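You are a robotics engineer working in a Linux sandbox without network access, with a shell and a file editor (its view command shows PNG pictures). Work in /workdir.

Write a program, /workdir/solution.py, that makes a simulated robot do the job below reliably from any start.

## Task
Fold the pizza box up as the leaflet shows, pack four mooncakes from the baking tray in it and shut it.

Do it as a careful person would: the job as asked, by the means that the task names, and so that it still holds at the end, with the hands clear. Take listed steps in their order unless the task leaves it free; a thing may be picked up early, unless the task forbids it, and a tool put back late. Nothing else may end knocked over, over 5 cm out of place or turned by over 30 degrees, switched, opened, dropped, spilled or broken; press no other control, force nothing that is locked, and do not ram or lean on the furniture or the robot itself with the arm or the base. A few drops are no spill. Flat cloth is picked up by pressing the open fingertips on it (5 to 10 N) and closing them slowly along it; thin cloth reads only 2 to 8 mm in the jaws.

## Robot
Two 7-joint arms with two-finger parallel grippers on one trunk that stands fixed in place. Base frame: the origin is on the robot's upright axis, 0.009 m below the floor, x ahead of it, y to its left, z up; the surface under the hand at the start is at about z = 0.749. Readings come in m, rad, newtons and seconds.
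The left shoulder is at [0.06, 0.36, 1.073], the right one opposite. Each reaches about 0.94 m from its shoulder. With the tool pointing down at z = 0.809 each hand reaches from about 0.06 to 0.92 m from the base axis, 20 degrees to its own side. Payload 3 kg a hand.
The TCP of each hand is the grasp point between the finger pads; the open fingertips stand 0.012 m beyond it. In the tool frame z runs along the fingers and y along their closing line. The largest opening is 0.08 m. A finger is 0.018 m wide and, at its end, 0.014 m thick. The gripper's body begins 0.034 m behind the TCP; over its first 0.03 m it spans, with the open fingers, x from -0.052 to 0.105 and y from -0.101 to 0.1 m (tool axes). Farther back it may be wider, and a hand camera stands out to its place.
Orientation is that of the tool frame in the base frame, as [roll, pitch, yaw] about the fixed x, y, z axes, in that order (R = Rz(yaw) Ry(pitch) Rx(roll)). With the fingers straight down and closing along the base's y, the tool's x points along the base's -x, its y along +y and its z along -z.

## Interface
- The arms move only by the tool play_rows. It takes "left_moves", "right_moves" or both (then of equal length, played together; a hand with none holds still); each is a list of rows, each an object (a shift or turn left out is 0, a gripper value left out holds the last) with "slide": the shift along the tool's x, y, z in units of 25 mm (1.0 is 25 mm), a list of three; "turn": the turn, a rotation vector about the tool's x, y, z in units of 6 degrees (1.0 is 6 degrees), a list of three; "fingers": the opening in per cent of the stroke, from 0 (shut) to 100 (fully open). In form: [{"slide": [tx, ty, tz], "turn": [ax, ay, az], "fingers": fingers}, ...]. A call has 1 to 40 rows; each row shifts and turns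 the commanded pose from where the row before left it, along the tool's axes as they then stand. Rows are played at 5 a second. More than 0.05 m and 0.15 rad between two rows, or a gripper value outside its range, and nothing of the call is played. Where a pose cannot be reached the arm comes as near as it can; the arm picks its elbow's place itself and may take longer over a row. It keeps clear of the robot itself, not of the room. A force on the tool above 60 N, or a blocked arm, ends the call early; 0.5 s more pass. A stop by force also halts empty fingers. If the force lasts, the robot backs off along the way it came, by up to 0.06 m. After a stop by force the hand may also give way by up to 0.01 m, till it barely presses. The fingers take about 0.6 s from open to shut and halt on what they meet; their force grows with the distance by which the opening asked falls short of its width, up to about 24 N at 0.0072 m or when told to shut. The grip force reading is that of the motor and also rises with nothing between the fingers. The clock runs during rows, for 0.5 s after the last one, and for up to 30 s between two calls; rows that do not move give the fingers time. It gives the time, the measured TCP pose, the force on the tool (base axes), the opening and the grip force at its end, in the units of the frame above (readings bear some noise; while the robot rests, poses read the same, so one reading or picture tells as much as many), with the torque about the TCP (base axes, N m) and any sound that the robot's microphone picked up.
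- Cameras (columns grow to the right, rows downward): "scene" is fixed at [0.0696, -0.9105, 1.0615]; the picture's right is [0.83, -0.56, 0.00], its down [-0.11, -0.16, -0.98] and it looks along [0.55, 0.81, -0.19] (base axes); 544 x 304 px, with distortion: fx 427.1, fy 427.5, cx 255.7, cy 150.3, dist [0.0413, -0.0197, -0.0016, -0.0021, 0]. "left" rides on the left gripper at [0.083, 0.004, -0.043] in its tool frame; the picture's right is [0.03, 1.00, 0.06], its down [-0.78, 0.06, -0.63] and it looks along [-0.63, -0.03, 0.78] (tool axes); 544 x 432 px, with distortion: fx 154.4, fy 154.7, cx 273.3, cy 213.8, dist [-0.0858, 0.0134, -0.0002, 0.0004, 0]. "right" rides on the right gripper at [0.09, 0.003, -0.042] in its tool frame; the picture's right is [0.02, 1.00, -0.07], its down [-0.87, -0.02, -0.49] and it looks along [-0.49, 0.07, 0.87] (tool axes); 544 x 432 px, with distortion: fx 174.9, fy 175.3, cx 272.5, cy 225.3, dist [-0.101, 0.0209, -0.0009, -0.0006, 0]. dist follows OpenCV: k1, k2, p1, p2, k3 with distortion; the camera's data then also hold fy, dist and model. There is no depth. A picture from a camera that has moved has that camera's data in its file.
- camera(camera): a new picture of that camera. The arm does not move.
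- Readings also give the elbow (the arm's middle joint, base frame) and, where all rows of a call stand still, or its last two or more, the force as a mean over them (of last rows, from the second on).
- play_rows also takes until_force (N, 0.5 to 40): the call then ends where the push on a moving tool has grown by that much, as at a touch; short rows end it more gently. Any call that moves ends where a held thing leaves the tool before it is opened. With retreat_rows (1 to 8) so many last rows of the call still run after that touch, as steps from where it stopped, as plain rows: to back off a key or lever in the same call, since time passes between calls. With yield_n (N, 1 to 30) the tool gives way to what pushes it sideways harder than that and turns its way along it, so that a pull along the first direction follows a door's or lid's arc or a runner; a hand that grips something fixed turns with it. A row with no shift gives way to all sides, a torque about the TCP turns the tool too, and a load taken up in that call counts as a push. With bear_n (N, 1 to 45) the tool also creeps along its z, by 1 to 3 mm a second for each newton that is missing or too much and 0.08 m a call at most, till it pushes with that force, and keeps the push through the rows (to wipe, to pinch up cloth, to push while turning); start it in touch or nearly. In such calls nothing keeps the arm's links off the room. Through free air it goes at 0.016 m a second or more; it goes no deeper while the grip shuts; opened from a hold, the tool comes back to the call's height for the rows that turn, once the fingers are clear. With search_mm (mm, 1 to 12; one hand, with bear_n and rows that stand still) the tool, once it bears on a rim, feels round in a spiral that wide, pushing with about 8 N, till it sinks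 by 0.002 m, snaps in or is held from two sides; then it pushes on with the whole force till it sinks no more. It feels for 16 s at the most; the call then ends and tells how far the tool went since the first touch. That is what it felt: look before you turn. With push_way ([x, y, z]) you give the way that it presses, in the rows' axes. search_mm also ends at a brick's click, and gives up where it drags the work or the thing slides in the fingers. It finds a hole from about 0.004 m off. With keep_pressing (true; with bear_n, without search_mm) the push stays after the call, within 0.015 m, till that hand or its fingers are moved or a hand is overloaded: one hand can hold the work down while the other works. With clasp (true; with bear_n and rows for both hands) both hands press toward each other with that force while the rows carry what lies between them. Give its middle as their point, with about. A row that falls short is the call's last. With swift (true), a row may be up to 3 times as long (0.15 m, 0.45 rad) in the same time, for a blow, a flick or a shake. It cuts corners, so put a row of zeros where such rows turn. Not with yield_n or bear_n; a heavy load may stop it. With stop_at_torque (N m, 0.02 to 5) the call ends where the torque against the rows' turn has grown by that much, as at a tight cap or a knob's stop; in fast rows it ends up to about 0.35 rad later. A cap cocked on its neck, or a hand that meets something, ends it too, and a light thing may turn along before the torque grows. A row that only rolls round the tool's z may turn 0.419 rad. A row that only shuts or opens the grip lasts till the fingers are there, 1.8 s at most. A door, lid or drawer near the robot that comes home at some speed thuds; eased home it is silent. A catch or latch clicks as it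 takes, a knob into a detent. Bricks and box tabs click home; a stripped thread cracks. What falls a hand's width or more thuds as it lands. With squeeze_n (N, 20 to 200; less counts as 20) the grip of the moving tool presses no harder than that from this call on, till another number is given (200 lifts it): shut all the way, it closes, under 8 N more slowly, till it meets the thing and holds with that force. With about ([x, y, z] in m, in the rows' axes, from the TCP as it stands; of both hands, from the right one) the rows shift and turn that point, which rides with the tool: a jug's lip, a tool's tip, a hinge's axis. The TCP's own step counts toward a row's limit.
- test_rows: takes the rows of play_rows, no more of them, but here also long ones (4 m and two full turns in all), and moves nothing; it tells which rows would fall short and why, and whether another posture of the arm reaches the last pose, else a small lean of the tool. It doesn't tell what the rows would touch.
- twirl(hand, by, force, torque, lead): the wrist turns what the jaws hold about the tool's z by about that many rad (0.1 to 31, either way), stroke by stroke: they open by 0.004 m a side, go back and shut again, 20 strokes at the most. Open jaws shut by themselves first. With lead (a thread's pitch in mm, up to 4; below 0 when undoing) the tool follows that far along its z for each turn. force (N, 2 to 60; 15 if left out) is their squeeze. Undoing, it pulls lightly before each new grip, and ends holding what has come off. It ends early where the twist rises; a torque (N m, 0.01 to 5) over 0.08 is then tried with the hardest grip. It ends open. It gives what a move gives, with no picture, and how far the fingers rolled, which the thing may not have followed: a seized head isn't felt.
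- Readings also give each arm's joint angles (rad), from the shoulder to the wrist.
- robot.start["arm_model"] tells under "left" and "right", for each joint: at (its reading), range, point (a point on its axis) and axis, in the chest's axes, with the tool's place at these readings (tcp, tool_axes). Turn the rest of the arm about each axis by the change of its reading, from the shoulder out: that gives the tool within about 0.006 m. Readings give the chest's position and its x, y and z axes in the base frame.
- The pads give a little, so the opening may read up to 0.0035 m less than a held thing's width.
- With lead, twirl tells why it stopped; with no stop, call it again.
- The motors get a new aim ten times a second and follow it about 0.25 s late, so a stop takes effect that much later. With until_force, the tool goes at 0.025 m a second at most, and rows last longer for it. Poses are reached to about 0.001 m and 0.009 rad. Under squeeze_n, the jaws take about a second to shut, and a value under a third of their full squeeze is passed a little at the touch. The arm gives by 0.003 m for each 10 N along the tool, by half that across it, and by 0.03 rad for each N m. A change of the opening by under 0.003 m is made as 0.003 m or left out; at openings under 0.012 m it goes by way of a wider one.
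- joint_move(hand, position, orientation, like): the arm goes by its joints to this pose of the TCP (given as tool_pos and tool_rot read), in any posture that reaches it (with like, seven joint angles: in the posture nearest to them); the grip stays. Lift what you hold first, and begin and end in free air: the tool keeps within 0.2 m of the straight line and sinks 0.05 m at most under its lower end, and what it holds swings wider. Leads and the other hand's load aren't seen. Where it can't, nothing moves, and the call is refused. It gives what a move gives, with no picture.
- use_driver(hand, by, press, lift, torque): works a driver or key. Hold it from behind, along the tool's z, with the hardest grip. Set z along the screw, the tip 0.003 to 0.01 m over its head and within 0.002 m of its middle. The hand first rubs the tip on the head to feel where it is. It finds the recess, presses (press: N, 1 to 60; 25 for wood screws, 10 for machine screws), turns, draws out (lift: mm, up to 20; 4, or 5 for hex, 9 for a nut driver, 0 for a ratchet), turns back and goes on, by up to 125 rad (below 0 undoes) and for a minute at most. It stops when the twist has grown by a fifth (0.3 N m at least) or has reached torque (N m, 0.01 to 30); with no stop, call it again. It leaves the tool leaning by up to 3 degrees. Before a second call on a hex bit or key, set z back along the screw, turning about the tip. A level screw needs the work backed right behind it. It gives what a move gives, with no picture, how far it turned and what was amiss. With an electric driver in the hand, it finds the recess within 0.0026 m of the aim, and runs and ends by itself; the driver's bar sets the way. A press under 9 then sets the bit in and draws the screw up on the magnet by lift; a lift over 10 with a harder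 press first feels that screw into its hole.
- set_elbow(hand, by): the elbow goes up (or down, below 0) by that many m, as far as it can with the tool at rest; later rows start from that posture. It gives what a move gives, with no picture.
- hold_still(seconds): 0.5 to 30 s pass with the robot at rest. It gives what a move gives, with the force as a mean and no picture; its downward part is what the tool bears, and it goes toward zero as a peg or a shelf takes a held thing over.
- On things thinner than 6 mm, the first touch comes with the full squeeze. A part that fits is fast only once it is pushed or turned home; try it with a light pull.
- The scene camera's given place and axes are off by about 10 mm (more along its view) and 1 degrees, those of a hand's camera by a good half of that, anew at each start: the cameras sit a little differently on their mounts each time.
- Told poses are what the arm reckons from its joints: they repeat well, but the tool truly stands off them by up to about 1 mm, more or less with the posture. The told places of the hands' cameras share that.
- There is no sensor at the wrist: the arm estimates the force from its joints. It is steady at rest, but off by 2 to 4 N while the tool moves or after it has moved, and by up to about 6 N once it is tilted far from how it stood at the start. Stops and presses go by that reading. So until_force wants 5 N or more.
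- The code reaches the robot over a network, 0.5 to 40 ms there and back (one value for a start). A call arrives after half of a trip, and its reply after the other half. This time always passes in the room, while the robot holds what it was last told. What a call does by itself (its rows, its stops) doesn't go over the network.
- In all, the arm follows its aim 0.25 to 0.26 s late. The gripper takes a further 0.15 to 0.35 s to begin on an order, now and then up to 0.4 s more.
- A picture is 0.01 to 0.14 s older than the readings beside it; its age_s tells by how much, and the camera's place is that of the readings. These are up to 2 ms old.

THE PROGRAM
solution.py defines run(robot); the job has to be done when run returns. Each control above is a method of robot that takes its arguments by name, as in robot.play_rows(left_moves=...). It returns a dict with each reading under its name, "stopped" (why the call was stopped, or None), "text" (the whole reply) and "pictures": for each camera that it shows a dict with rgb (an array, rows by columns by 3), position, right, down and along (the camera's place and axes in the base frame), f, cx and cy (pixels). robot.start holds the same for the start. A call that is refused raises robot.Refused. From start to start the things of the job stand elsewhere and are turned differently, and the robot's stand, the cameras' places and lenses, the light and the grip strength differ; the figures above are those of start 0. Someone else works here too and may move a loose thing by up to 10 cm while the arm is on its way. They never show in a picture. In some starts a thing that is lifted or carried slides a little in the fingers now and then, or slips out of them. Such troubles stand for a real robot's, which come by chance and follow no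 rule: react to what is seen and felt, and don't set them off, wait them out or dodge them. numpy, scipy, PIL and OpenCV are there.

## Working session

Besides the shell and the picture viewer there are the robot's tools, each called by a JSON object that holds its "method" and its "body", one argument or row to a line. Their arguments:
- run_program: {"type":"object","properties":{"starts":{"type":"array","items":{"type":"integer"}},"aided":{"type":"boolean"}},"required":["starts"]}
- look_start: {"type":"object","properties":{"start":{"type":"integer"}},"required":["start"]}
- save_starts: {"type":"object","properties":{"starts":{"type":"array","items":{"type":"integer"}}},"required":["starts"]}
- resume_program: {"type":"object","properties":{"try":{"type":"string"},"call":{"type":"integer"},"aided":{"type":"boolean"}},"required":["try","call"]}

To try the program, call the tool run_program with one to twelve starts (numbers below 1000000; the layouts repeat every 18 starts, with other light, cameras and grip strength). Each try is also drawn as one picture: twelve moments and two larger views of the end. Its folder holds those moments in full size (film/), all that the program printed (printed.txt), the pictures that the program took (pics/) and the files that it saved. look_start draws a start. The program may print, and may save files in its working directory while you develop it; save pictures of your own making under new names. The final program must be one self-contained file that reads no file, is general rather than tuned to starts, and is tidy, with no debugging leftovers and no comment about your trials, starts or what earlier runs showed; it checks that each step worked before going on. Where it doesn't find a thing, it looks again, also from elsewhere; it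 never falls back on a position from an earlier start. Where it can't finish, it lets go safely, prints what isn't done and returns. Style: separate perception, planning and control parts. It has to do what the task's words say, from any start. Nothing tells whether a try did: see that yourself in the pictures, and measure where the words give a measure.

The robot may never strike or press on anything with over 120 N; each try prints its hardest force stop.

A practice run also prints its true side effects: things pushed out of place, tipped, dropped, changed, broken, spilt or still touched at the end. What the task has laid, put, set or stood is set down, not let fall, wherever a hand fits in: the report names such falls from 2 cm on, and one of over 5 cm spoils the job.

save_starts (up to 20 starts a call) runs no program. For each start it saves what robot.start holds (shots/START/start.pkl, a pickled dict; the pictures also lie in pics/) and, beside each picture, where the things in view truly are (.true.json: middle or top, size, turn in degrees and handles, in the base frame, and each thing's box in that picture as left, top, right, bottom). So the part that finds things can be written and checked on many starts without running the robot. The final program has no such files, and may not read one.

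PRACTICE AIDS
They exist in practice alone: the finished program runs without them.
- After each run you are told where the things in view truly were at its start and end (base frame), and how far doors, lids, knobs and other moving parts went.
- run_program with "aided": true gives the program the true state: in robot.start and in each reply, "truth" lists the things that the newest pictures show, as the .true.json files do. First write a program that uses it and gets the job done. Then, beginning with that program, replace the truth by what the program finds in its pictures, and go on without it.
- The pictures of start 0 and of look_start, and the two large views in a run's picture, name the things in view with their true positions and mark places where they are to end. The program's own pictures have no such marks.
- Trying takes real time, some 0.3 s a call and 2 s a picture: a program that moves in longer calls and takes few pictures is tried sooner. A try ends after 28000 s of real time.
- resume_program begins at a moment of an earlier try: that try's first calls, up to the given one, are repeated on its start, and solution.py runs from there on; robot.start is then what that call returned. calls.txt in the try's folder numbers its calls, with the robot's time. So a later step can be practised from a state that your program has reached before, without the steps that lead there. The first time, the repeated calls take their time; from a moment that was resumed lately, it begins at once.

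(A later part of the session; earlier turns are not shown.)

```bash
cd /workdir && wc src/*.py && cat src/steps.py
```

```text
  304  1456 14104 src/control.py
   80   396  5413 src/dev.py
   93   316  2359 src/geometry.py
  137   720  6939 src/job.py
  141   841  6895 src/model.py
  263  1506 13354 src/perception.py
  321  1831 15603 src/planning.py
  442  2876 21909 src/steps.py
 1781  9942 86576 total
# ---------------------------------------------------------------------------
# Planning: the steps of the leaflet
# ---------------------------------------------------------------------------

QUARTERS = (0.25, 0.5, 0.75, 1.0)


def on_arc(angle, along):
    """Outward distance from the crease, and height, of the point `along` a raised panel's outer face."""
    return along * cos(angle) + SKIN * sin(angle), SKIN + along * sin(angle) - SKIN * cos(angle)


def about(point, motion):
    return shift(*point) @ motion @ inverse(shift(*point))


def side_hold(angle=90.0, z=0.0):
    """The right hand's grip on the far side."""
    return shift(z=z) @ about((0, HALF_WIDTH, SKIN), turn("x", angle - 90)) @ tool((53, HALF_WIDTH, 16), 0, 20, 0)


def tipped(angle):
    """The box tipped forward over its front edge."""
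    return about((-88, 0, 0), turn("y", -angle))


def front_hold(angle=0.0, z=0.0):
    """The left hand's grip on the front wall."""
    return shift(z=z) @ tipped(angle) @ tool((-83, 10, 13), -90)


def lid_frame(back, lid, tip=0.0):
    """Frame at the middle of the lid's crease, with x along the lid and z to its inner side."""
    return tipped(tip) @ shift(HALF_LENGTH, 0, SKIN) @ turn("y", -back) @ shift(WALL) @ turn("y", -lid)


def slide_blank(work, side, bearings, route):
    """Sets the shut hands into two opposite notches of the flat blank and takes it along a route."""
    def nested(z, play):
        for edges, bearing in zip(NOTCHES, bearings):
            pose = tool((0, 0, z), bearing)
            corners, normals = np.moveaxis(np.multiply(edges, (1.0, side)), 1, 0)
            off = play + np.abs(normals @ pose[:2, :2]) @ (9.0, 14.0)
            yield shift(*np.linalg.solve(normals, dot(corners, normals) + off)) @ pose

    def both(z, play, speed):
        work.together(*([pose] for pose in nested(z, play)), speed)

    for hand, pose in zip(HANDS, nested(110, 2.5)):
        work.reach(hand, pose, 0.0)
    work.look(HANDS)
    both(7, 2.5, 100)
    for hand in HANDS:
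        work.feel_table(hand)
    both(1.4, 2.5, 30)
    both(1.4, 0.0, 15)
    work.carry(route)
    both(4, 2.5, 15)
    both(130, 2.5, 150)
    work.look(HANDS)


def plan_slide(kinematics, scene, box, goal):
    """Arguments of slide_blank that bring the blank to the frame `goal`, or as far as there is room."""
    start, z = place_of(box.frame), goal[2, 3]
    way = place_of(goal) - start
    bends = places_round(0.0, (50.0, 50.0, 0.3 * way[2]), (1, 1, 1))
    bends, parts = np.tile(bends, (3, 1)), np.repeat((1.0, 0.6, 0.3), len(bends))
    route = [frames_at(start + parts[:, None] * share * (way + 2 * (1 - share) * bends), z)
             for share in np.linspace(0.1, 1.0, 10)]
    options = []
    for side, *bearings in itertools.product((FAR, NEAR), (-130.0, -90.0, -50.0), (-130.0, -90.0, -50.0)):
        trial = Rehearsal(kinematics, scene, frames_at(start + 0 * bends, z), box)
        cost = (trial.cost(slide_blank, side, bearings, route) + 0.6 * np.sqrt(1.0 - parts)
                + 0.001 * np.abs(np.add(bearings, 90.0)).sum() + 0.0002 * np.abs(bends).sum(axis=1)
                + 0.005 * max(side * way[2], 0.0))
        options.append((cost.min(), side, bearings, [frames[cost.argmin()] for frames in route]))
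    return min(options, key=lambda option: option[0])[1:]


def crease_sides(work):
    """Holds the far side down and levers the rest up, so that a finger gets under the near side."""
    def press(z):
        return tool((10, 108, z), 90, 8, 90, tip=(8, 0, 12))

    def lever(angle, along):
        out, z = on_arc(angle, along)
        return tool((-10, HALF_WIDTH - out, z), 180, min(1.2 * angle, 50), -90, tip=(0, 14, 12))

    def scoop(out, z):
        return tool((-50, HALF_WIDTH - out, z), 180, 35, -90, tip=(0, -30, 12))

    def held(tilt, angle):
        y, z = HALF_WIDTH * (1 - 2 * cos(tilt)), SKIN + 2 * HALF_WIDTH * sin(tilt)
        return tool((-50, y - 28 * cos(angle), z + 28 * sin(angle)), 180, 90 - angle, -90, tip=(0, 0, 0)) @ turn("y", -10)

    work.reach(LEFT, tool((-150, -20, 190), 180), FULL_OPENING)
    work.reach(RIGHT, tool((170, 70, 170), 90), FULL_OPENING, 40.0)
    work.look(HANDS)
    work.go(RIGHT, [shift(150) @ press(100), press(20)])
    work.go(LEFT, [shift(-100, 0, 100) @ lever(0, 220), shift(z=7) @ lever(0, 220)], opening=0.0)
    work.feel_table(LEFT)
    work.go(RIGHT, [press(-9)], 40)
    work.go(LEFT, [shift(z=1) @ lever(0, along) for along in (220, 205)], 20)
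    work.go(LEFT, [lever(angle, 205) for angle in np.arange(1.5, 45.1, 1.5)], 60)
    work.wait(3.0)
    work.go(LEFT, [lever(angle, 205) for angle in range(42, 16, -3)] + [lever(17, 225)], 60)
    work.go(LEFT, [scoop(232, 60), scoop(222, 9)], 100, opening=60.0)
    work.go(LEFT, [scoop(203, 9), scoop(199, 22), scoop(189, 52), held(20, 55)], 50)
    work.pinch(LEFT, "near side")
    work.go(RIGHT, [press(10), press(70)], 60)
    work.go(LEFT, [held(tilt, 65 - tilt / 2) for tilt in (15, 10, 5, 0)], 60)
    work.expect({"near side": 63.0, "far side": 18.0})


def raise_sides(work):
    """Stands the far side up and takes hold of it, then bends the near side over until it stays up."""
    def scoop(y, z):
        return tool((50, y, z), 0, tip=(0, -30, 12))

    def push(out, z):
        return tool((-20, -HALF_WIDTH - out, z), 180, 10, 180, tip=(0, 14, 12))

    work.reach(RIGHT, scoop(125, 100), 60.0, 40.0)
    work.look([RIGHT], {"far side": 8.0, "near side": 4.0})
    start = work.box.angles["far side"]
    work.require(start > 5.0, "the far side has not been creased")
    path = [(140.0, 60.0), (140.0, max(2.0, WALL * sin(start) - 9))]
    path += [(HALF_WIDTH + on_arc(angle, WALL - 2.5 * cos(angle))[0], max(2.0, WALL * sin(angle) - 9))
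             for angle in np.linspace(start, 80.0, 9)]
    work.go(RIGHT, [scoop(*point) for point in path[:2]], 100)
    work.go(RIGHT, [scoop(*point) for point in path[2:]], 50)
    work.grip(RIGHT, 24.0)
    work.go(RIGHT, [side_hold(z=23), side_hold()], 60)
    work.pinch(RIGHT, "far side")
    work.grip(LEFT, 50.0)
    work.go(RIGHT, [side_hold(z=-2)], 40)
    work.by(LEFT, (0, -25, 8), 100)
    work.by(LEFT, (0, -10, 35), 100)
    work.go(LEFT, [push(58, 65), push(54, 12)], opening=0.0)
    work.go(LEFT, [push(40, 16), push(23, 32)] + [push(*on_arc(angle, 37)) for angle in (90, 110, 125, 135, 146)], 60)
    work.wait(6.0)
    work.go(LEFT, [push(*on_arc(angle, 37)) for angle in (135, 120, 100)] + [push(30, 35)], 80)
    work.expect({"near side": 84.0, "far side": 90.0})


def fold_front_ears(work):
    def finger(side, wall, angle, lean):
        up = np.array([0.0, side * cos(wall), sin(wall)])
        inward = np.array([0.0, -side * sin(wall), cos(wall)])
        along = np.array([-cos(angle), 0.0, 0.0]) + sin(angle) * inward
        facing = np.array([sin(angle), cos(angle) * inward[1], 0.0])
        facing /= np.linalg.norm(facing)
        spot = np.array([-EAR_ROOT, side * HALF_WIDTH, SKIN - 4.0]) + 22.0 * up + 38.0 * along
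        return tool(spot - facing * (SKIN + np.abs(facing) @ (9.0, 14.0, 0.0)), 180, lean, 180)

    work.go(LEFT, [tool((-60, -135, 90), 180, 10, 180), tool((-150, -50, 130), 180, 10, 180)], opening=FULL_OPENING)
    work.look([LEFT], {"near side": 10.0, "near front ear": 10.0, "near back ear": 10.0})
    work.require(work.box.angles["near side"] > 60.0, "the near side does not stay up")
    for side, wall, lean, y in ((NEAR, min(work.box.angles["near side"], 78.0), 10, -130), (FAR, 90.0, 15, 110)):
        work.go(LEFT, [tool((-120, y, z), 180, lean, 180) for z in (80, 24)], opening=0.0)
        work.go(LEFT, [finger(side, wall, angle, lean) for angle in range(min(5, 10 * side), 141, 15)], 60)
        work.wait(2.0)
        work.go(LEFT, [finger(side, wall, angle, lean) for angle in (120, 100, 80, 60)], 100)
        work.by(LEFT, (0, 0, 60))
    work.expect({"near front ear": 76.0, "far front ear": 76.0})


def raise_front(work):
    """Lifts the box by its far side to get a finger under the front wall's end, and bends that wall up."""
    def lifted(height):
        return shift(z=height) @ about((0, HALF_WIDTH, 0), turn("x", np.degrees(np.arcsin(0.45 * height / HALF_WIDTH))))

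    def scoop(x, z):
        return lifted(47) @ tool((x, 40, z), -90, 35, 180, tip=(0, 25, 12))

    def held(front, inner):
        angles, lengths = np.array([front, (front + inner) / 2, inner]), (WALL, WALL_TOP, 26.0)
        point = (-HALF_LENGTH - cos(angles) @ lengths, 40, SKIN + sin(angles) @ lengths)
        return tool(point, -90, 90 - inner, 180, tip=(0, 0, 0))

    work.go(LEFT, [tool((-190, 60, 130), 180, 15, 180)])
    work.go(RIGHT, [side_hold(80, 10), side_hold(68, 47)], 60)
    work.reach(LEFT, scoop(-205, 70), 50.0)
    work.go(LEFT, [scoop(-205, -14)])
    work.go(LEFT, [scoop(-180, -14), scoop(-177, 0), lifted(47) @ held(12, 55)], 40)
    work.pinch(LEFT, "front wall")
    work.together([lifted(47 - 47 * t) @ held(12 + 28 * t, 55 + 7 * t) for t in QUARTERS],
                  [side_hold(68, 47 - 49 * t) for t in QUARTERS], 40)
    work.grip(LEFT, 16.0)
    work.pinch(LEFT, "front wall")
    work.go(LEFT, [held(40 + 50 * t, 62 + 30 * t) for t in QUARTERS], 40)
    work.go(RIGHT, [side_hold(z=-2)], 40)
    work.go(LEFT, [held(90 - 45 * t, 90 - 30 * t) for t in QUARTERS], 60)
    work.grip(LEFT, 44.0)
    work.go(LEFT, [held(45, 60) @ shift(z=-60)], 100)
    work.expect({"front": 41.0, "top": 5.0, "inner": 8.0, "near side": 74.0, "near front ear": 70.0, "far front ear": 85.0})


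def lock_front(work):
    """Rolls the inner wall over the ears, squeezes it flat and presses its tabs home with the palm."""
    def knuckle(x, z, lean=35.0):
        return tool((x - HALF_LENGTH, 10, z + SKIN), -90, lean, 180, tip=(0, -36, 12))

    def astride(x, z, lean=0.0):
        return tool((x, 10, z), -90, lean, 180)

    work.go(LEFT, [knuckle(-98, 99)], 100, opening=44.0)
    work.look([LEFT], {"front": 10.0, "top": 6.0, "inner": 4.0, "near side": 8.0})
    work.require(work.box.angles["front"] > 25.0, "the front wall does not stay up")
    work.go(LEFT, [knuckle(-98, 99), knuckle(-88, 58)], 100)
    work.go(LEFT, [knuckle(-92 * cos(angle), 92 * sin(angle)) for angle in (45, 60, 75, 90)], 60)
    work.go(LEFT, [knuckle(along * sin(angle) - SKIN * cos(angle), WALL + along * cos(angle) + SKIN * sin(angle), lean)
                   for angle, along, lean in ((20, 45, 30), (45, 47, 20), (65, 48, 8), (78, 49, 0))], 30)
    work.go(LEFT, [astride(-69, 56), astride(-69, 38), astride(-72, 32), astride(-75, 23)], 15)
    work.go(LEFT, [astride(-75, 22)], 20, opening=28.0)
    work.go(LEFT, [astride(-77, 14), astride(-82, 13)], 15)
    work.pinch(LEFT, "front wall", (7.0, 26.0))
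    for _ in range(3):
        if work.opening[LEFT] > 12.5:
            work.go(LEFT, [astride(-82, 14 + 0.3 * max(lean, 0), lean) for lean in (0, 5, 9, 0, -4, 0)], 20, spin=8.0)
            work.pinch(LEFT, "front wall", (7.0, 26.0))
    for depth in (-2.0, -6.0, -10.0):
        work.grip(LEFT, 15.0)
        work.go(LEFT, [astride(-82, depth)], 15)
        work.pinch(LEFT, "front wall", (7.0, 26.0))
    work.wait(3.0)
    work.grip(LEFT, 16.0)
    work.go(LEFT, [front_hold()], 20)
    work.pinch(LEFT, "front wall", (7.0, 12.5))
    work.require(work.clicks() >= 2, "the tabs did not click home")
    work.go(LEFT, [front_hold(z=-2)], 20)
    work.expect({"front": 90.0, "top": 81.0, "inner": 99.0, "near side": 90.0, "near front ear": 90.0, "far front ear": 90.0})
    work.grip(RIGHT, 30.0)
    work.by(RIGHT, (10, 0, 55))


def fold_back_ear(work, side):
    """Turns a back ear in with one finger, then squeezes it against its side so that it stays square."""
    def finger(angle, z=28.0):
        off = SKIN + 9 * abs(sin(angle)) + 7 * abs(cos(angle))
        point = (EAR_ROOT + 32 * cos(angle) + off * sin(angle), side * (HALF_WIDTH - 32 * sin(angle) + off * cos(angle)), z)
        return about(point, turn("x", min(side, 0) * (90 - angle) / 9)) @ tool(point, 0, 25, 0, tip=(0, side * 27, 12))

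    def astride(x, opening, z=28.0):
        return tool((x, side * (HALF_WIDTH + SKIN - opening / 2), z), 0, 25, 0)

    work.reach(RIGHT, tool((170, 30, 120), 0, 20, 0), FULL_OPENING)
    work.look([RIGHT], {SIDE_NAME[side] + " back ear": 10.0})
    start = min(work.box.angles[SIDE_NAME[side] + " back ear"], 0.0) - 15.0
    work.go(RIGHT, [finger(start, 65), finger(start)], opening=40.0)
    work.go(RIGHT, [finger(angle) for angle in range(-15, 91, 15)] + [astride(60, 32)], 80)
    work.go(RIGHT, [astride(60, 17)], 15, opening=17.0)
    work.wait(1.5)
    work.go(RIGHT, [astride(60, 32)], 15, opening=40.0)
    work.go(RIGHT, [astride(95, 32), astride(95, 32, 65)], 100)
    work.expect({SIDE_NAME[side] + " back ear": 88.0})


def wing_hold(side, angle, slant=5.0, back=0.0):
    """The right hand on a wing's free corner, in the lid's frame."""
    return (shift(134 + back, side * LID_HALF_WIDTH) @ turn("x", side * angle) @ shift(y=side * 27)
            @ turn("x", side * (slant - 90)) @ tool((0, 0, 0), 0, 50, 0, tip=(0, 0, 0)))


def bend_held_wing(work, side, lid):
    work.go(RIGHT, [lid @ wing_hold(side, angle) for angle in (45, 60, 75, 90, 100)], 60)
    work.go(RIGHT, [lid @ wing_hold(side, angle, 0) for angle in (90, 70, 50)], 60)
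    work.grip(RIGHT, 60.0)
    work.go(RIGHT, [lid @ wing_hold(side, 50, 0, 70), shift(z=20) @ lid @ wing_hold(side, 90, 0, 100)], 120)
    work.expect({SIDE_NAME[side] + " wing": 51.0})


def crease_back(work):
    """Tips the box forward to get hold of the far wing, stands the back wall up by it, and bends that wing in."""
    hanging = lid_frame(-2, -1, 25)
    work.reach(RIGHT, tool((370, 40, 240), 0, 25, 0), 70.0)
    work.go(LEFT, [front_hold(5, 4), front_hold(12, 4), front_hold(25)], 60)
    work.go(RIGHT, [hanging @ wing_hold(FAR, 0, 45, 60)])
    work.go(RIGHT, [hanging @ wing_hold(FAR, 0, 45)], 60)
    work.pinch(RIGHT, "far wing")
    work.together([front_hold(25 - 25 * t, -2 * t) for t in QUARTERS],
                  [lid_frame(45 * t, 0, 25 - 25 * t) @ wing_hold(FAR, 35) for t in QUARTERS], 60)
    work.go(RIGHT, [lid_frame(back, 5) @ wing_hold(FAR, 62 - 0.6 * back) for back in (55, 65, 75, 85, 90)], 60)
    work.wait(1.0)
    work.go(RIGHT, [lid_frame(back, 3) @ wing_hold(FAR, 62 - 0.6 * back) for back in (80, 70, 60, 45)], 60)
    bend_held_wing(work, FAR, lid_frame(40, 2))
    work.expect({"back": 31.0})


def look_at_lid(work, spread):
    work.reach(RIGHT, tool((390, 50, 260), 0, 20, 0), FULL_OPENING)
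    work.look([RIGHT], {"back": 10.0, "lid": 4.0, **spread})
    return work.box.angles["back"], work.box.angles["lid"]


def crease_near_wing(work):
    lid = lid_frame(*look_at_lid(work, {"far wing": 15.0}))
    work.require(work.box.angles["back"] > 14.0, "the back wall does not stay up")
    work.go(RIGHT, [lid @ wing_hold(NEAR, 90, 0, 110), lid @ wing_hold(NEAR, 0, 45, 70)], opening=70.0)
    work.go(RIGHT, [lid @ wing_hold(NEAR, 0, 45)], 60)
    work.pinch(RIGHT, "near wing")
    bend_held_wing(work, NEAR, lid)


def crease_flap(work):
    def held(angle, slant, back=0.0):
        return shift(LID_LENGTH) @ turn("y", -angle) @ tool((26, 0, 0), -90, 90 - slant, 0, tip=(0, 0, back))

    back, hinge = look_at_lid(work, {"far wing": 8.0, "near wing": 15.0})
    lid = lid_frame(back, hinge)
    work.go(RIGHT, [lid @ held(0, 25, 90), lid @ held(0, 25, 45)], opening=60.0)
    work.go(RIGHT, [lid @ held(0, 25)], 60)
    work.pinch(RIGHT, "flap")
    work.go(RIGHT, [lid_frame(back - 12 * t, hinge) @ held(20 + 85 * t, 5) for t in (0,) + QUARTERS], 60)
    work.go(RIGHT, [lid_frame(back - 12 * t, hinge) @ held(52 + 53 * t, 5 * t) for t in (0.5, 0)], 60)
    work.grip(RIGHT, 50.0)
    work.go(RIGHT, [lid @ held(52, 0, 70)], 100)
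    work.expect({"flap": 52.0})


def lay_lid_down(work):
    back, _ = look_at_lid(work, {"flap": 15.0})
    work.reach(RIGHT, lid_frame(back + 25, 0) @ tool((115, 0, SKIN), 0, 20, 0), 0.0)
    work.go(RIGHT, [lid_frame(angle, 0) @ tool((120, 0, SKIN), 0, angle / 2, 0) for angle in np.linspace(back, 0, 4)], 100)
    work.wait(5.0)
    work.by(RIGHT, (0, 0, 110))
    work.expect({"back": 1.0, "lid": 0.0})


def square_wing(work, side, angle=164.0):
    """With one finger on the lid, swings the other against a wing and holds it folded over to `angle`."""
    def compass(out, z, sink=5.0):
        lean = np.degrees(np.arcsin((z - CARD) / 94.0))
        span = 94.0 * cos(lean)
        swing = np.degrees(np.arctan2(9.0, span) + np.arcsin((LID_HALF_WIDTH + out - 28.0) / np.hypot(span, 9.0)))
        return tool((LID_ROOT + 30, side * 28, CARD - sink), side * (swing - 90), lean + 0.3 * max(sink, 0.0),
                    180 + side * swing, tip=(0, side * 54, 12))

    over = [(18, 27), (5, 31), on_arc(105, 31), on_arc(120, 31), on_arc(135, 32), on_arc(150, 33), on_arc(angle, 33)]
    work.reach(RIGHT, compass(36, 17, -110), FULL_OPENING)
    work.look([RIGHT], {"back": 4.0, "far wing": 8.0, "near wing": 8.0})
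    work.go(RIGHT, [compass(36, 17, -5)], 100)
    work.go(RIGHT, [compass(36, 17)], 30)
    work.go(RIGHT, [compass(*point) for point in [(29, 20)] + over], 40, spin=20.0)
    work.wait(8.0)
    work.go(RIGHT, [compass(*point) for point in over[-2::-1]], 60, spin=30.0)
    work.go(RIGHT, [compass(18, 27, -100)], 100)
    work.expect({SIDE_NAME[side] + " wing": 93.0})
    work.look([RIGHT], {"back": 4.0, "far wing": 8.0, "near wing": 8.0})


def behind_lid(back, lid, along, lean, camera=0.0, tip=0.0, gap=0.0, corner=0.0):
    """The right hand with a fingertip's edge against the lid's outer face; it rolls about a point of that edge."""
    return tool(apply(lid_frame(back, lid, tip), (along, 0, -SKIN - gap)), camera, lean, 0, tip=(-9, corner, 12))


def raise_lid(work):
    """Tips the box forward to get the fingers under the lid, and stands the back wall up for good."""
    under = behind_lid(-3, 0, 140, 75, tip=25, gap=12)
    work.go(RIGHT, [tool((300, 0, 150), 0, 20, 0)], opening=0.0)
    work.reach(RIGHT, shift(130, 0, 10) @ under)
    work.go(LEFT, [front_hold(5, 3), front_hold(15, 3), front_hold(25)], 60)
    work.go(RIGHT, [shift(60, 0, 10) @ under, under], 80)
    work.together([front_hold(25 - 25 * t, -2 * t) for t in QUARTERS],
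                  [behind_lid(50 * t, 0, 140, 75 - 15 * t, tip=25 - 25 * t) for t in QUARTERS], 60)
    work.go(RIGHT, [behind_lid(back, lid, 140, 60) for back, lid in ((60, 1), (70, 2), (80, 3), (90, 8))], 80)
    work.wait(6.0)
    work.go(RIGHT, [behind_lid(back, 0, 140, 65) for back in (80, 70, 60, 50, 40, 30)], 80)
    work.by(RIGHT, (100, 0, 40))
    work.expect({"back": 40.0, "lid": 0.0})
    work.require(look_at_lid(work, {})[0] > 25.0, "the back wall does not stay up")


CAKE_GRIP = 9.5
SLOTS = ((30.0, 30.0), (30.0, -30.0), (-30.0, 30.0), (-30.0, -30.0))


def slot_bearing(slot):
    """Bearing with which the fingers pass between the cakes beside a slot."""
    return 180.0 + 45.0 * np.sign(slot[0] * slot[1])


def cake_hold(slot, z):
    return tool((*slot, z), slot_bearing(slot))


def look_inside(work):
    work.reach(LEFT, tool((10, 0, 150), 180), FULL_OPENING)
    work.look([LEFT], {"back": 6.0})


def visit_slots(work):
    look_inside(work)
    for slot in SLOTS:
        work.reach(LEFT, cake_hold(slot, CARD + CAKE_GRIP), 56.0)


def choose_grip(arm, scene, cakes, wanted):
    """The left hand's pose on that one of the wanted cakes where arm and fingers have most room."""
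    poses = np.array([tool(foot + (0.0, 0.0, CAKE_GRIP), bearing) for foot in wanted for bearing in range(40, 231, 10)])
    joints, miss = arm.solve(poses, SWIVEL[LEFT])
    middles, radii = arm.balls(joints)
    others = np.abs(apply(inverse(poses), cakes.feet)[..., :2])
    gaps = np.linalg.norm((np.abs(others - (0.0, cakes.radius + 12.5)) - (9.0, 8.0)).clip(0), axis=2) - cakes.radius
    gaps[others.max(axis=2) < 1.0] = np.inf
    rooms = np.array([(arm.margin(joints) - miss) / 16.0, (scene.clearance(middles) - radii).min(axis=1) / 25.0,
                      gaps.min(axis=1) / 12.0])
    return poses[(((1.0 - rooms).clip(0) ** 2).sum(axis=0) + 0.0005 * np.abs(yaw_of(poses) % 360 - 160)).argmin()]


def shut_lid(work):
    """The left hand stops the box and tucks the flap in while the right one brings the lid down."""
    def stop(x, z, lean=65.0):
        return tool((x, 0, z), 0, lean, 180, tip=(9, 0, 12))

    def span(lid, x=0.0, z=40.0):
        slope = 90.0 - lid
        lean = slope + np.degrees(np.arcsin((SKIN + (WALL + SKIN - z) * cos(slope) - SKIN * sin(slope)) / FULL_OPENING))
        return tool((HALF_LENGTH + SKIN + x, -9, z), -90, lean, 0, tip=(0, -40, 12))

    def on_flap(angle):
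        x, _, z = apply(lid_frame(90, 70) @ shift(LID_LENGTH) @ turn("y", -angle), (26, 0, -SKIN))
        return stop(x, z, 55)

    work.reach(LEFT, stop(-110, 120), 70.0)
    back = look_at_lid(work, {})[0] - 9.0
    work.go(LEFT, [stop(-100, 46)])
    work.go(LEFT, [stop(-88, 46)], 30)
    work.go(RIGHT, [behind_lid(back, 0, along, 63, corner=54) for along in (250, 145)])
    work.go(RIGHT, [behind_lid(*stage, corner=54) for stage in (
        (50, 0, 145, 63), (55, 0, 145, 65, -30), (60, 0, 145, 67, -60), (65, 0, 145, 70, -90), (77, 1, 140, 70, -90),
        (88, 4, 120, 70, -90), (90, 10, 102, 66, -90), (90, 20, 92, 60, -90), (90, 28, 88, 56, -90))], 80)
    work.go(RIGHT, [span(36, 8, 45), span(45, 3), span(55), span(62), span(70)], 60)
    work.go(LEFT, [stop(-118, 46), stop(-115, 85, 55), stop(-100, 98, 55)], 60)
    work.go(LEFT, [on_flap(angle) for angle in (60, 80, 100, 112)], 30)
    work.together([stop(-72, 70, 55)], [span(79.5)], 20)
    work.go(LEFT, [stop(-100, 75, 55)], 30)
    work.go(RIGHT, [span(85), span(92)], 30)
    work.wait(8.0)
    work.go(RIGHT, [span(86), span(84, 8), span(84, 10, 100)], 30)
    work.expect({"back": 88.0, "lid": 93.0, "flap": 86.0, "near wing": 92.0, "far wing": 92.0})
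```

```bash
cd /workdir && cat src/control.py src/job.py
```

```text
# ---------------------------------------------------------------------------
# Control
# ---------------------------------------------------------------------------

ROWS_A_SECOND, ROWS_A_CALL = 5.0, 40


class Arms:
    """Plays paths of tool poses in the base frame and keeps the latest readings."""

    def __init__(self, robot, kinematics):
        self.robot = robot
        self.kinematics = kinematics
        self.reading = robot.start
        self.aim = {hand: self.pose(hand) for hand in HANDS}
        self.holding = dict.fromkeys(HANDS, False)
        self.clicks = 0

    def pose(self, hand):
        pose = shift(*np.multiply(self.reading[hand + "_tool_pos"], 1000.0))
        pose[:3, :3] = Rotation.from_euler("xyz", self.reading[hand + "_tool_rot"]).as_matrix()
        return pose

    def joints(self, hand):
        return np.array(self.reading[hand + "_joint angles"], float)

    def opening(self, hand):
        return 1000.0 * self.reading[hand + "_gripper_width"]

    def squeeze(self, hand):
        return self.reading[hand + "_finger_force"]

    def lag(self, hand):
        """How far the tool is held off its aim."""
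        return self.pose(hand)[:3, 3] - self.aim[hand][:3, 3]

    def settle(self, hand):
        """Takes the pose of a free hand as its aim, if the two have come apart."""
        if np.linalg.norm(self.lag(hand)) > 2.2:
            self.aim[hand] = self.pose(hand)

    def _note(self, reply):
        self.reading = reply
        self.clicks += reply["text"].count("click")

    def _rows(self, hand, poses):
        return [{"slide": (apply(inverse(a), b[:3, 3]) / 25.0).tolist(), "turn": (rotation_between(a, b) / 6.0).tolist()}
                for a, b in zip([self.aim[hand]] + poses, poses)]

    def move(self, paths, speed=200.0, spin=40.0, opening=None, **options):
        """Moves the hands along {hand: [poses]} at `speed` mm/s and `spin` degrees/s at most."""
        steps = cut_paths(self.aim, paths, speed / ROWS_A_SECOND, spin / ROWS_A_SECOND)
        while any(steps.values()):
            rows = {hand + "_moves": self._rows(hand, poses[:ROWS_A_CALL]) for hand, poses in steps.items()}
            if opening is not None:
                for moves in rows.values():
                    moves[0]["fingers"] = 100.0 * opening / FULL_OPENING
            self._note(self.robot.play_rows(**rows, **options))
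            short = self.reading["stopped"] or ("out of reach" in self.reading["text"] and "out of reach")
            for hand, poses in steps.items():
                self.aim[hand] = self.pose(hand) if short else poses[:ROWS_A_CALL][-1]
            brushed = short and re.search(r"row (\d+) \((\w+) hand\): the held thing left", short)
            if short and (not brushed or self.holding[brushed[2]]):
                raise Stopped("a move ended early (%s)" % short)
            steps = {hand: poses[int(brushed[1]) if brushed else ROWS_A_CALL:] for hand, poses in steps.items()}

    def grip(self, hand, opening, holding=False):
        self._note(self.robot.play_rows(**{hand + "_moves": [{"fingers": 100.0 * opening / FULL_OPENING}, {}, {}]}))
        self.holding[hand] = holding
        if self.reading["stopped"]:
            self.aim[hand] = self.pose(hand)

    def wait(self, seconds):
        self._note(self.robot.hold_still(seconds=seconds))

    def reach(self, hand, pose, opening=None, swivel=None):
        """Goes straight to a pose, rolling the wrist the way its range allows, and takes the planned posture."""
        arm, start = self.kinematics[hand], self.aim[hand]
        posture, _ = arm.solve(pose, swivel or SWIVEL[hand])
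        roll = wrap(yaw_of(inverse(start) @ pose))
        needed = -arm.side * np.degrees(posture[6] - self.joints(hand)[6])
        roll += 360.0 * round((needed - roll) / 360.0)
        self.move({hand: [blend(start, pose @ turn("z", -roll), share) @ turn("z", share * roll)
                          for share in (1 / 3, 2 / 3, 1.0)]}, opening=opening)
        if np.abs(posture - self.joints(hand)).max() > 0.12:
            with contextlib.suppress(self.robot.Refused):
                self._note(self.robot.joint_move(
                    hand=hand, position=(pose[:3, 3] / 1000.0).tolist(), like=posture.tolist(),
                    orientation=Rotation.from_matrix(pose[:3, :3]).as_euler("xyz").tolist()))

    def feel_down(self, hand, depth):
        """Lowers a hand until it touches, and gives the height of its tips there; None if it touches nothing."""
        try:
            self.move({hand: [shift(z=-depth) @ self.aim[hand]]}, 15.0, until_force=7.0)
        except Stopped:
            self.move({hand: [shift(z=-2.5) @ self.aim[hand]]}, 15.0)
            if self.lag(hand)[2] > 1.3:
                return apply(self.pose(hand), TIP)[2]
        return None


class Eyes:
    """Takes the hands' pictures and keeps what has been learnt about the cameras' mounts."""

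    def __init__(self, arms, pictures):
        self.arms = arms
        self.mounts = {hand: inverse(arms.pose(hand)) @ camera_pose(pictures[hand]) for hand in HANDS}
        self.corrections = {hand: np.zeros(6) for hand in HANDS}

    def view(self, hand, picture=None):
        arms, other = self.arms, RIGHT if hand == LEFT else LEFT
        hiding = [shape for each in HANDS for shape in gripper_shapes(arms.pose(each), arms.opening(each))]
        hiding += [middle + 1.15 * radius * BALL for middle, radius in zip(*arms.kinematics[other].balls(arms.joints(other)))]
        return View(picture or arms.robot.camera(camera=hand)["pictures"][hand], self.corrections[hand], hiding)

    def look_at(self, hand, target, bearing, slant, distance):
        self.arms.reach(hand, looking(self.mounts[hand], target, bearing, slant, distance), FULL_OPENING)
        return self.view(hand)


class Bench(Work):
    """Carries the steps out with the robot."""

    def __init__(self, arms, eyes, box):
        super().__init__(box, {hand: inverse(box.frame) @ arms.aim[hand] for hand in HANDS})
        self.arms, self.eyes = arms, eyes
        self.slip = {}
        self.level = dict.fromkeys(HANDS, 0.0)

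    def _in_base(self, hand, pose):
        return self.box.frame @ shift(z=self.level[hand]) @ pose @ self.slip.get(hand, np.eye(4))

    def believe(self, box):
        """Takes a new measure of the box; a hand that holds it goes on holding it where it does."""
        self.box = box
        for hand, aim in self.arms.aim.items():
            if hand in self.slip:
                self.slip[hand] = self.slip[hand] @ inverse(self._in_base(hand, self.last[hand])) @ aim
            else:
                self.last[hand] = inverse(self._in_base(hand, np.eye(4))) @ aim

    def play(self, paths, speed, spin=40.0, opening=None):
        self.arms.move({hand: [self._in_base(hand, pose) for pose in path] for hand, path in paths.items()},
                       speed, spin, opening)
        super().play(paths, speed, spin, opening)

    def reach(self, hand, pose, opening=None, swivel=None):
        self.arms.reach(hand, self._in_base(hand, pose), opening, swivel)
        super().reach(hand, pose, opening)

    def carry(self, route):
        paths = {hand: [frame @ inverse(self.box.frame) @ self.arms.aim[hand] for frame in route] for hand in HANDS}
        self.arms.move(paths, 60.0, 15.0)
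        self.box = Box(route[-1], self.box.angles)

    def grip(self, hand, opening):
        self.arms.grip(hand, opening)
        self.last[hand] = self.last[hand] @ self.slip.pop(hand, np.eye(4))
        super().grip(hand, opening)

    def pinch(self, hand, part, thickness=(1.5, 5.0)):
        self.arms.grip(hand, 0.0, holding=True)
        self.slip.setdefault(hand, np.eye(4))
        self.opening[hand] = self.arms.opening(hand)
        self.require(thickness[0] < self.opening[hand] < thickness[1], "the fingers missed the " + part)

    def wait(self, seconds):
        self.arms.wait(seconds)

    def feel_table(self, hand):
        height = self.arms.feel_down(hand, 12.0)
        level = 0.0 if height is None else max(height - self.box.frame[2, 3], -1.5)
        self.go(hand, [self.last[hand]], 30)
        self.require(level < 2.4, "the fingers came down on the blank")
        self.level[hand] = level

    def clicks(self):
        return self.arms.clicks

    def look(self, hands, spread=()):
        views = [self.eyes.view(hand) for hand in hands]
        for hand in hands:
            self.arms.settle(hand)
        play = 1.0 if self.slip else 3.0
        narrow = {"x": play, "y": play, "yaw": play / 2, **dict(spread)}
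        box, _, share = fit_outline(views, self.box, narrow)
        if share < 0.6:
            for hand in hands:
                self.by(hand, (0, 0, 60))
                views.append(self.eyes.view(hand))
                self.by(hand, (0, 0, -60))
            wide = {name: 3.0 * size for name, size in narrow.items()}
            if not self.slip:
                wide.update(x=50.0, y=50.0, yaw=12.0)
            box, _, share = fit_outline(views, search_box(views, self.box, wide), narrow)
        self.require(share > 0.45, "the box does not look as it should")
        self.believe(box)

    def require(self, condition, problem):
        if not condition:
            raise Failed(problem)


class Packer:
    """Takes the cakes into the box with the left hand."""

    def __init__(self, work, scene):
        self.work, self.scene, self.arms, self.eyes = work, scene, work.arms, work.eyes
        self.table = work.box.frame[2, 3]
        self.size = ()
        self.gap = None

    def _in_box(self, point):
        return np.abs(apply(inverse(self.work.box.frame), point)[:2]).max() < HALF_WIDTH

    def _foot(self, middle):
        point = np.array([*middle, self.table])
        in_tray = np.all(np.abs(apply(inverse(self.scene.tray), point)[:2]) < TRAY_HALF)
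        return point + (0.0, 0.0, TRAY_FLOOR * in_tray + CARD * self._in_box(point))

    def _see(self, views, spread=()):
        """The cakes that the views show, or None."""
        feet = [self._foot(middle) for middle, score in search_cakes(views[:1], self.table) if score > 0.4]
        spread = {**{(axis, number): 5.0 for axis in "xy" for number in range(len(feet))}, **dict(spread)}
        return fit_outline(views, Cakes(feet, *self.size), spread)[0] if feet else None

    def _loose(self, cakes):
        return [foot for foot in (cakes.feet if cakes else ()) if not self._in_box(foot)]

    def packed(self):
        """Places, in the box's frame, of the cakes that lie in it."""
        work = self.work
        look_inside(work)
        cakes = self._see([self.eyes.view(LEFT)])
        return [apply(inverse(work.box.frame), foot)[:2] for foot in (cakes.feet if cakes else ()) if self._in_box(foot)]

    def find(self):
        """Looks for cakes outside the box: on the tray first, then on the way from it to the box."""
        tray, box = self.scene.tray[:3, 3], apply(self.work.box.frame, (-120, 0, 0))
        for share, bearing in ((0.0, 180), (0.5, 150), (1.0, 110), (0.0, 120)):
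            views = [self.eyes.look_at(LEFT, tray + share * (box - tray), bearing, 10, 230)]
            cakes = self._see(views)
            if self._loose(cakes) and not self.size:
                middle = np.mean(self._loose(cakes), axis=0)
                views += [self.eyes.look_at(LEFT, middle, *sight) for sight in ((200, 30, 170), (110, 20, 160))]
                cakes = self._see(views, {"radius": 2.0, "height": 2.0})
                self.size, self.gap = (cakes.radius, cakes.height), 2 * cakes.radius - 3.0
            if self._loose(cakes):
                return cakes
        raise Failed("no further cake was found")

    def approach(self, cakes):
        """Comes over a cake until it lies still under the fingers; gives the pose that grips it."""
        for _ in range(5):
            pose = choose_grip(self.arms.kinematics[LEFT], self.scene, cakes, self._loose(cakes))
            self.arms.reach(LEFT, shift(z=36) @ pose, 2 * cakes.radius + 11.0)
            cakes = self._see([self.eyes.view(LEFT)])
            for foot in self._loose(cakes):
                off = (foot - pose[:3, 3])[:2]
                if np.linalg.norm(off) < 5.0:
                    return shift(*off) @ pose
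            self.arms.move({LEFT: [shift(z=100) @ pose]})
            cakes = self.find()
        raise Failed("no cake lay where it had been seen")

    def take(self, pose):
        """Grips a cake no harder than needed: the gap is narrowed from try to try until the fingers feel it."""
        arms = self.arms
        arms.move({LEFT: [shift(z=20) @ pose, pose]}, 60.0)
        for _ in range(4):
            arms.grip(LEFT, arms.opening(LEFT) - round(arms.opening(LEFT) - self.gap) + 0.35, holding=True)
            if arms.squeeze(LEFT) > 1.3:
                return
            arms.grip(LEFT, self.gap + 11.0)
            self.gap -= 1.0
        self.gap += 4.0
        raise Stopped("the fingers did not feel the cake")

    def put(self, slot):
        work = self.work
        hold = cake_hold(slot, 0.0)
        outside = shift(-140.0 - slot[0]) @ hold
        self.arms.move({LEFT: [shift(z=36) @ self.arms.aim[LEFT]]}, 80.0)
        work.reach(LEFT, shift(z=48) @ outside)
        work.go(LEFT, [shift(z=70) @ outside, shift(z=70) @ hold], 150)
        work.go(LEFT, [cake_hold(slot, CARD + CAKE_GRIP)], 60)

    def let_go(self):
        arms = self.arms
        arms.grip(LEFT, self.gap + 10.0)
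        arms.move({LEFT: [shift(z=self.table + 100.0 - arms.aim[LEFT][2, 3]) @ arms.aim[LEFT]]}, 100.0)

    def pack(self):
        for _ in range(2 * len(SLOTS) + 1):
            packed = self.packed()
            if len(packed) == len(SLOTS):
                return
            slot = max(SLOTS, key=lambda slot: min([np.linalg.norm(place - slot) for place in packed] + [54.0]))
            pose = self.approach(self.find())
            with contextlib.suppress(Stopped):
                self.take(pose)
                self.put(slot)
            self.let_go()
        raise Failed("not all cakes have come into the box")
# ---------------------------------------------------------------------------
# The job
# ---------------------------------------------------------------------------

ROUGH_TABLE = 740.0
PARKED = {LEFT: tool((490, 330, 1030), 180), RIGHT: tool((490, -560, 1030), 180)}


class Job:
    def __init__(self, robot):
        self.kinematics = {hand: Kinematics(robot.start, hand) for hand in HANDS}
        self.arms = Arms(robot, self.kinematics)
        self.eyes = Eyes(self.arms, robot.start["pictures"])
        self.table = self.scene = self.work = None

    def stages(self):
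        walls = [(raise_front,), (lock_front,)]
        sides = [(crease_sides,), (raise_sides,), (fold_front_ears,)]
        closing = [(raise_lid,), (visit_slots,), (shut_lid,)]
        return [
            ("find the things", self.survey),
            ("lay the blank ready", lambda: self.lay_out(sides + walls)),
            ("crease the sides", lambda: crease_sides(self.work)),
            ("raise the sides", lambda: raise_sides(self.work)),
            ("fold the front ears in", lambda: fold_front_ears(self.work)),
            ("raise the front wall", lambda: self.perform(walls, 1)),
            ("lock the inner wall", lambda: lock_front(self.work)),
            ("fold the back ears in", lambda: self.perform([(fold_back_ear, FAR), (fold_back_ear, NEAR)])),
            ("crease the back wall and the far wing", lambda: self.perform([(crease_back,)])),
            ("crease the near wing", lambda: self.perform([(crease_near_wing,)])),
            ("crease the flap", lambda: self.perform([(crease_flap,), (lay_lid_down,)])),
            ("square the wings", lambda: self.perform([(square_wing, FAR), (square_wing, NEAR)])),
            ("raise the back wall", lambda: self.perform(closing, 1)),
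            ("pack the cakes", self.pack),
            ("shut the lid", lambda: shut_lid(self.work)),
            ("check", self.check),
        ]

    def find_blank(self):
        """Rough frame of the blank, from where the hands are or else from other places."""
        views = [self.eyes.view(hand) for hand in HANDS]
        for y in (-250.0, -450.0, -50.0):
            frame, score = search_blank(views, ROUGH_TABLE)
            if score > 0.45:
                return frame
            self.arms.reach(LEFT, PARKED[LEFT])
            views.append(self.eyes.look_at(RIGHT, (540.0, y, ROUGH_TABLE), 180, 18, 360))
        raise Failed("the blank was not found")

    def survey(self):
        """Finds the table, the blank, the leaflet and the tray, and how the cameras sit on the hands."""
        arms, eyes, frame = self.arms, self.eyes, self.find_blank()
        arms.reach(LEFT, PARKED[LEFT])
        x, y, _ = apply(frame, (-40, 0, 0))
        arms.reach(RIGHT, tool((np.clip(530.0, x - 50, x + 50), y, ROUGH_TABLE + 45), 190), 0.0)
        top = arms.feel_down(RIGHT, 65.0)
        if top is None:
            raise Failed("nothing was felt where the blank should be")
        self.table = top - CARD
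        arms.move({RIGHT: [shift(z=100) @ arms.aim[RIGHT]]})
        y = frame[1, 3]
        views = [eyes.look_at(RIGHT, (535.0, y - 70, self.table), *sight)
                 for sight in ((350, 5, 270), (270, 15, 330), (130, 15, 290), (180, 18, 350))]
        views.append(eyes.look_at(RIGHT, (800.0, -100.0, self.table + 100), 180, 55, 350))
        arms.reach(RIGHT, PARKED[RIGHT])
        views += [eyes.view(RIGHT), eyes.look_at(LEFT, (560.0, y + 370, self.table), 180, 20, 330),
                  eyes.look_at(LEFT, (760.0, 0.0, self.table + 100), 165, 55, 380)]
        views += [eyes.look_at(LEFT, (510.0, max(y - 20, -200.0), self.table), *sight)
                  for sight in ((20, 10, 260), (90, 25, 330), (170, 20, 330))]
        box, _, share = fit_outline(views, Box(search_blank(views, self.table)[0]), {"x": 20.0, "y": 20.0, "yaw": 5.0},
                                    list(eyes.corrections.values()))
        if share < 0.8:
            raise Failed("the blank does not look the same from all sides")
        leaflet, score = search_leaflet(views, self.table)
        if score < 0.45:
            raise Failed("the leaflet was not found")
        edges = [search_table_edge(views, self.table, 0.0, PLAN[..., 0] < box.frame[0, 3]),
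                 search_table_edge(views, self.table, 90.0, PLAN[..., 1] < box.frame[1, 3] - 350.0)]
        if edges[0][1] < 0.3:
            raise Failed("the table's edge was not found")
        cakes = [middle for middle, _ in search_cakes(views, self.table)]
        above = eyes.look_at(LEFT, (*np.median(cakes, axis=0), self.table), 180, 10, 280)
        tray, score = search_tray([above], self.table, cakes)
        if score < 0.3:
            raise Failed("the baking tray was not found")
        self.scene = Scene([edge for edge, score in edges if score > 0.3], leaflet, tray)
        self.work = Bench(arms, eyes, box)

    def lay_out(self, steps):
        """Slides the flat blank to where there is room for the first steps."""
        work = self.work
        goal = choose_place(self.kinematics, self.scene, work, steps, held=False)
        for _ in range(4):
            if np.all(np.abs(place_of(work.box.frame) - place_of(goal)) < (7.0, 12.0, 2.5)):
                return
            slide_blank(work, *plan_slide(self.kinematics, self.scene, work.box, goal))

    def perform(self, steps, count=None):
        """Takes the held box to where the steps have room, and does the first `count` of them."""
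        work = self.work
        goal = choose_place(self.kinematics, self.scene, work, steps, held=True)
        if not np.allclose(work.box.frame, goal, atol=0.01):
            work.carry([shift(z=4) @ blend(work.box.frame, goal, share) for share in (0.0,) + QUARTERS] + [goal])
        for step, *arguments in steps[:count]:
            step(work, *arguments)

    def pack(self):
        self.work.grip(LEFT, 30.0)
        self.work.by(LEFT, (0, 0, 110))
        Packer(self.work, self.scene).pack()

    def check(self):
        work = self.work
        work.by(RIGHT, (150, 0, 60))
        work.by(LEFT, (-20, 0, 50))
        work.reach(LEFT, tool((-60, -60, 150), 210), FULL_OPENING)
        work.look([LEFT], {"back": 3.0, "lid": 6.0})

    def let_go(self):
        """Sets down what the hands hold, opens them and lifts them clear."""
        arms = self.arms
        for hand in HANDS:
            with contextlib.suppress(Failed):
                arms.grip(hand, min(arms.opening(hand) + 20.0, FULL_OPENING))
                arms.move({hand: [shift(z=40) @ arms.aim[hand] @ shift(z=-60)]}, 60.0)


def run(robot):
    job = Job(robot)
    stages = job.stages()
    for number, (_, stage) in enumerate(stages):
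        try:
            stage()
        except (Failed, robot.Refused) as problem:
            job.let_go()
            print("Stopped: %s.  Not done: %s." % (problem, "; ".join(name for name, _ in stages[number:])))
            return
```

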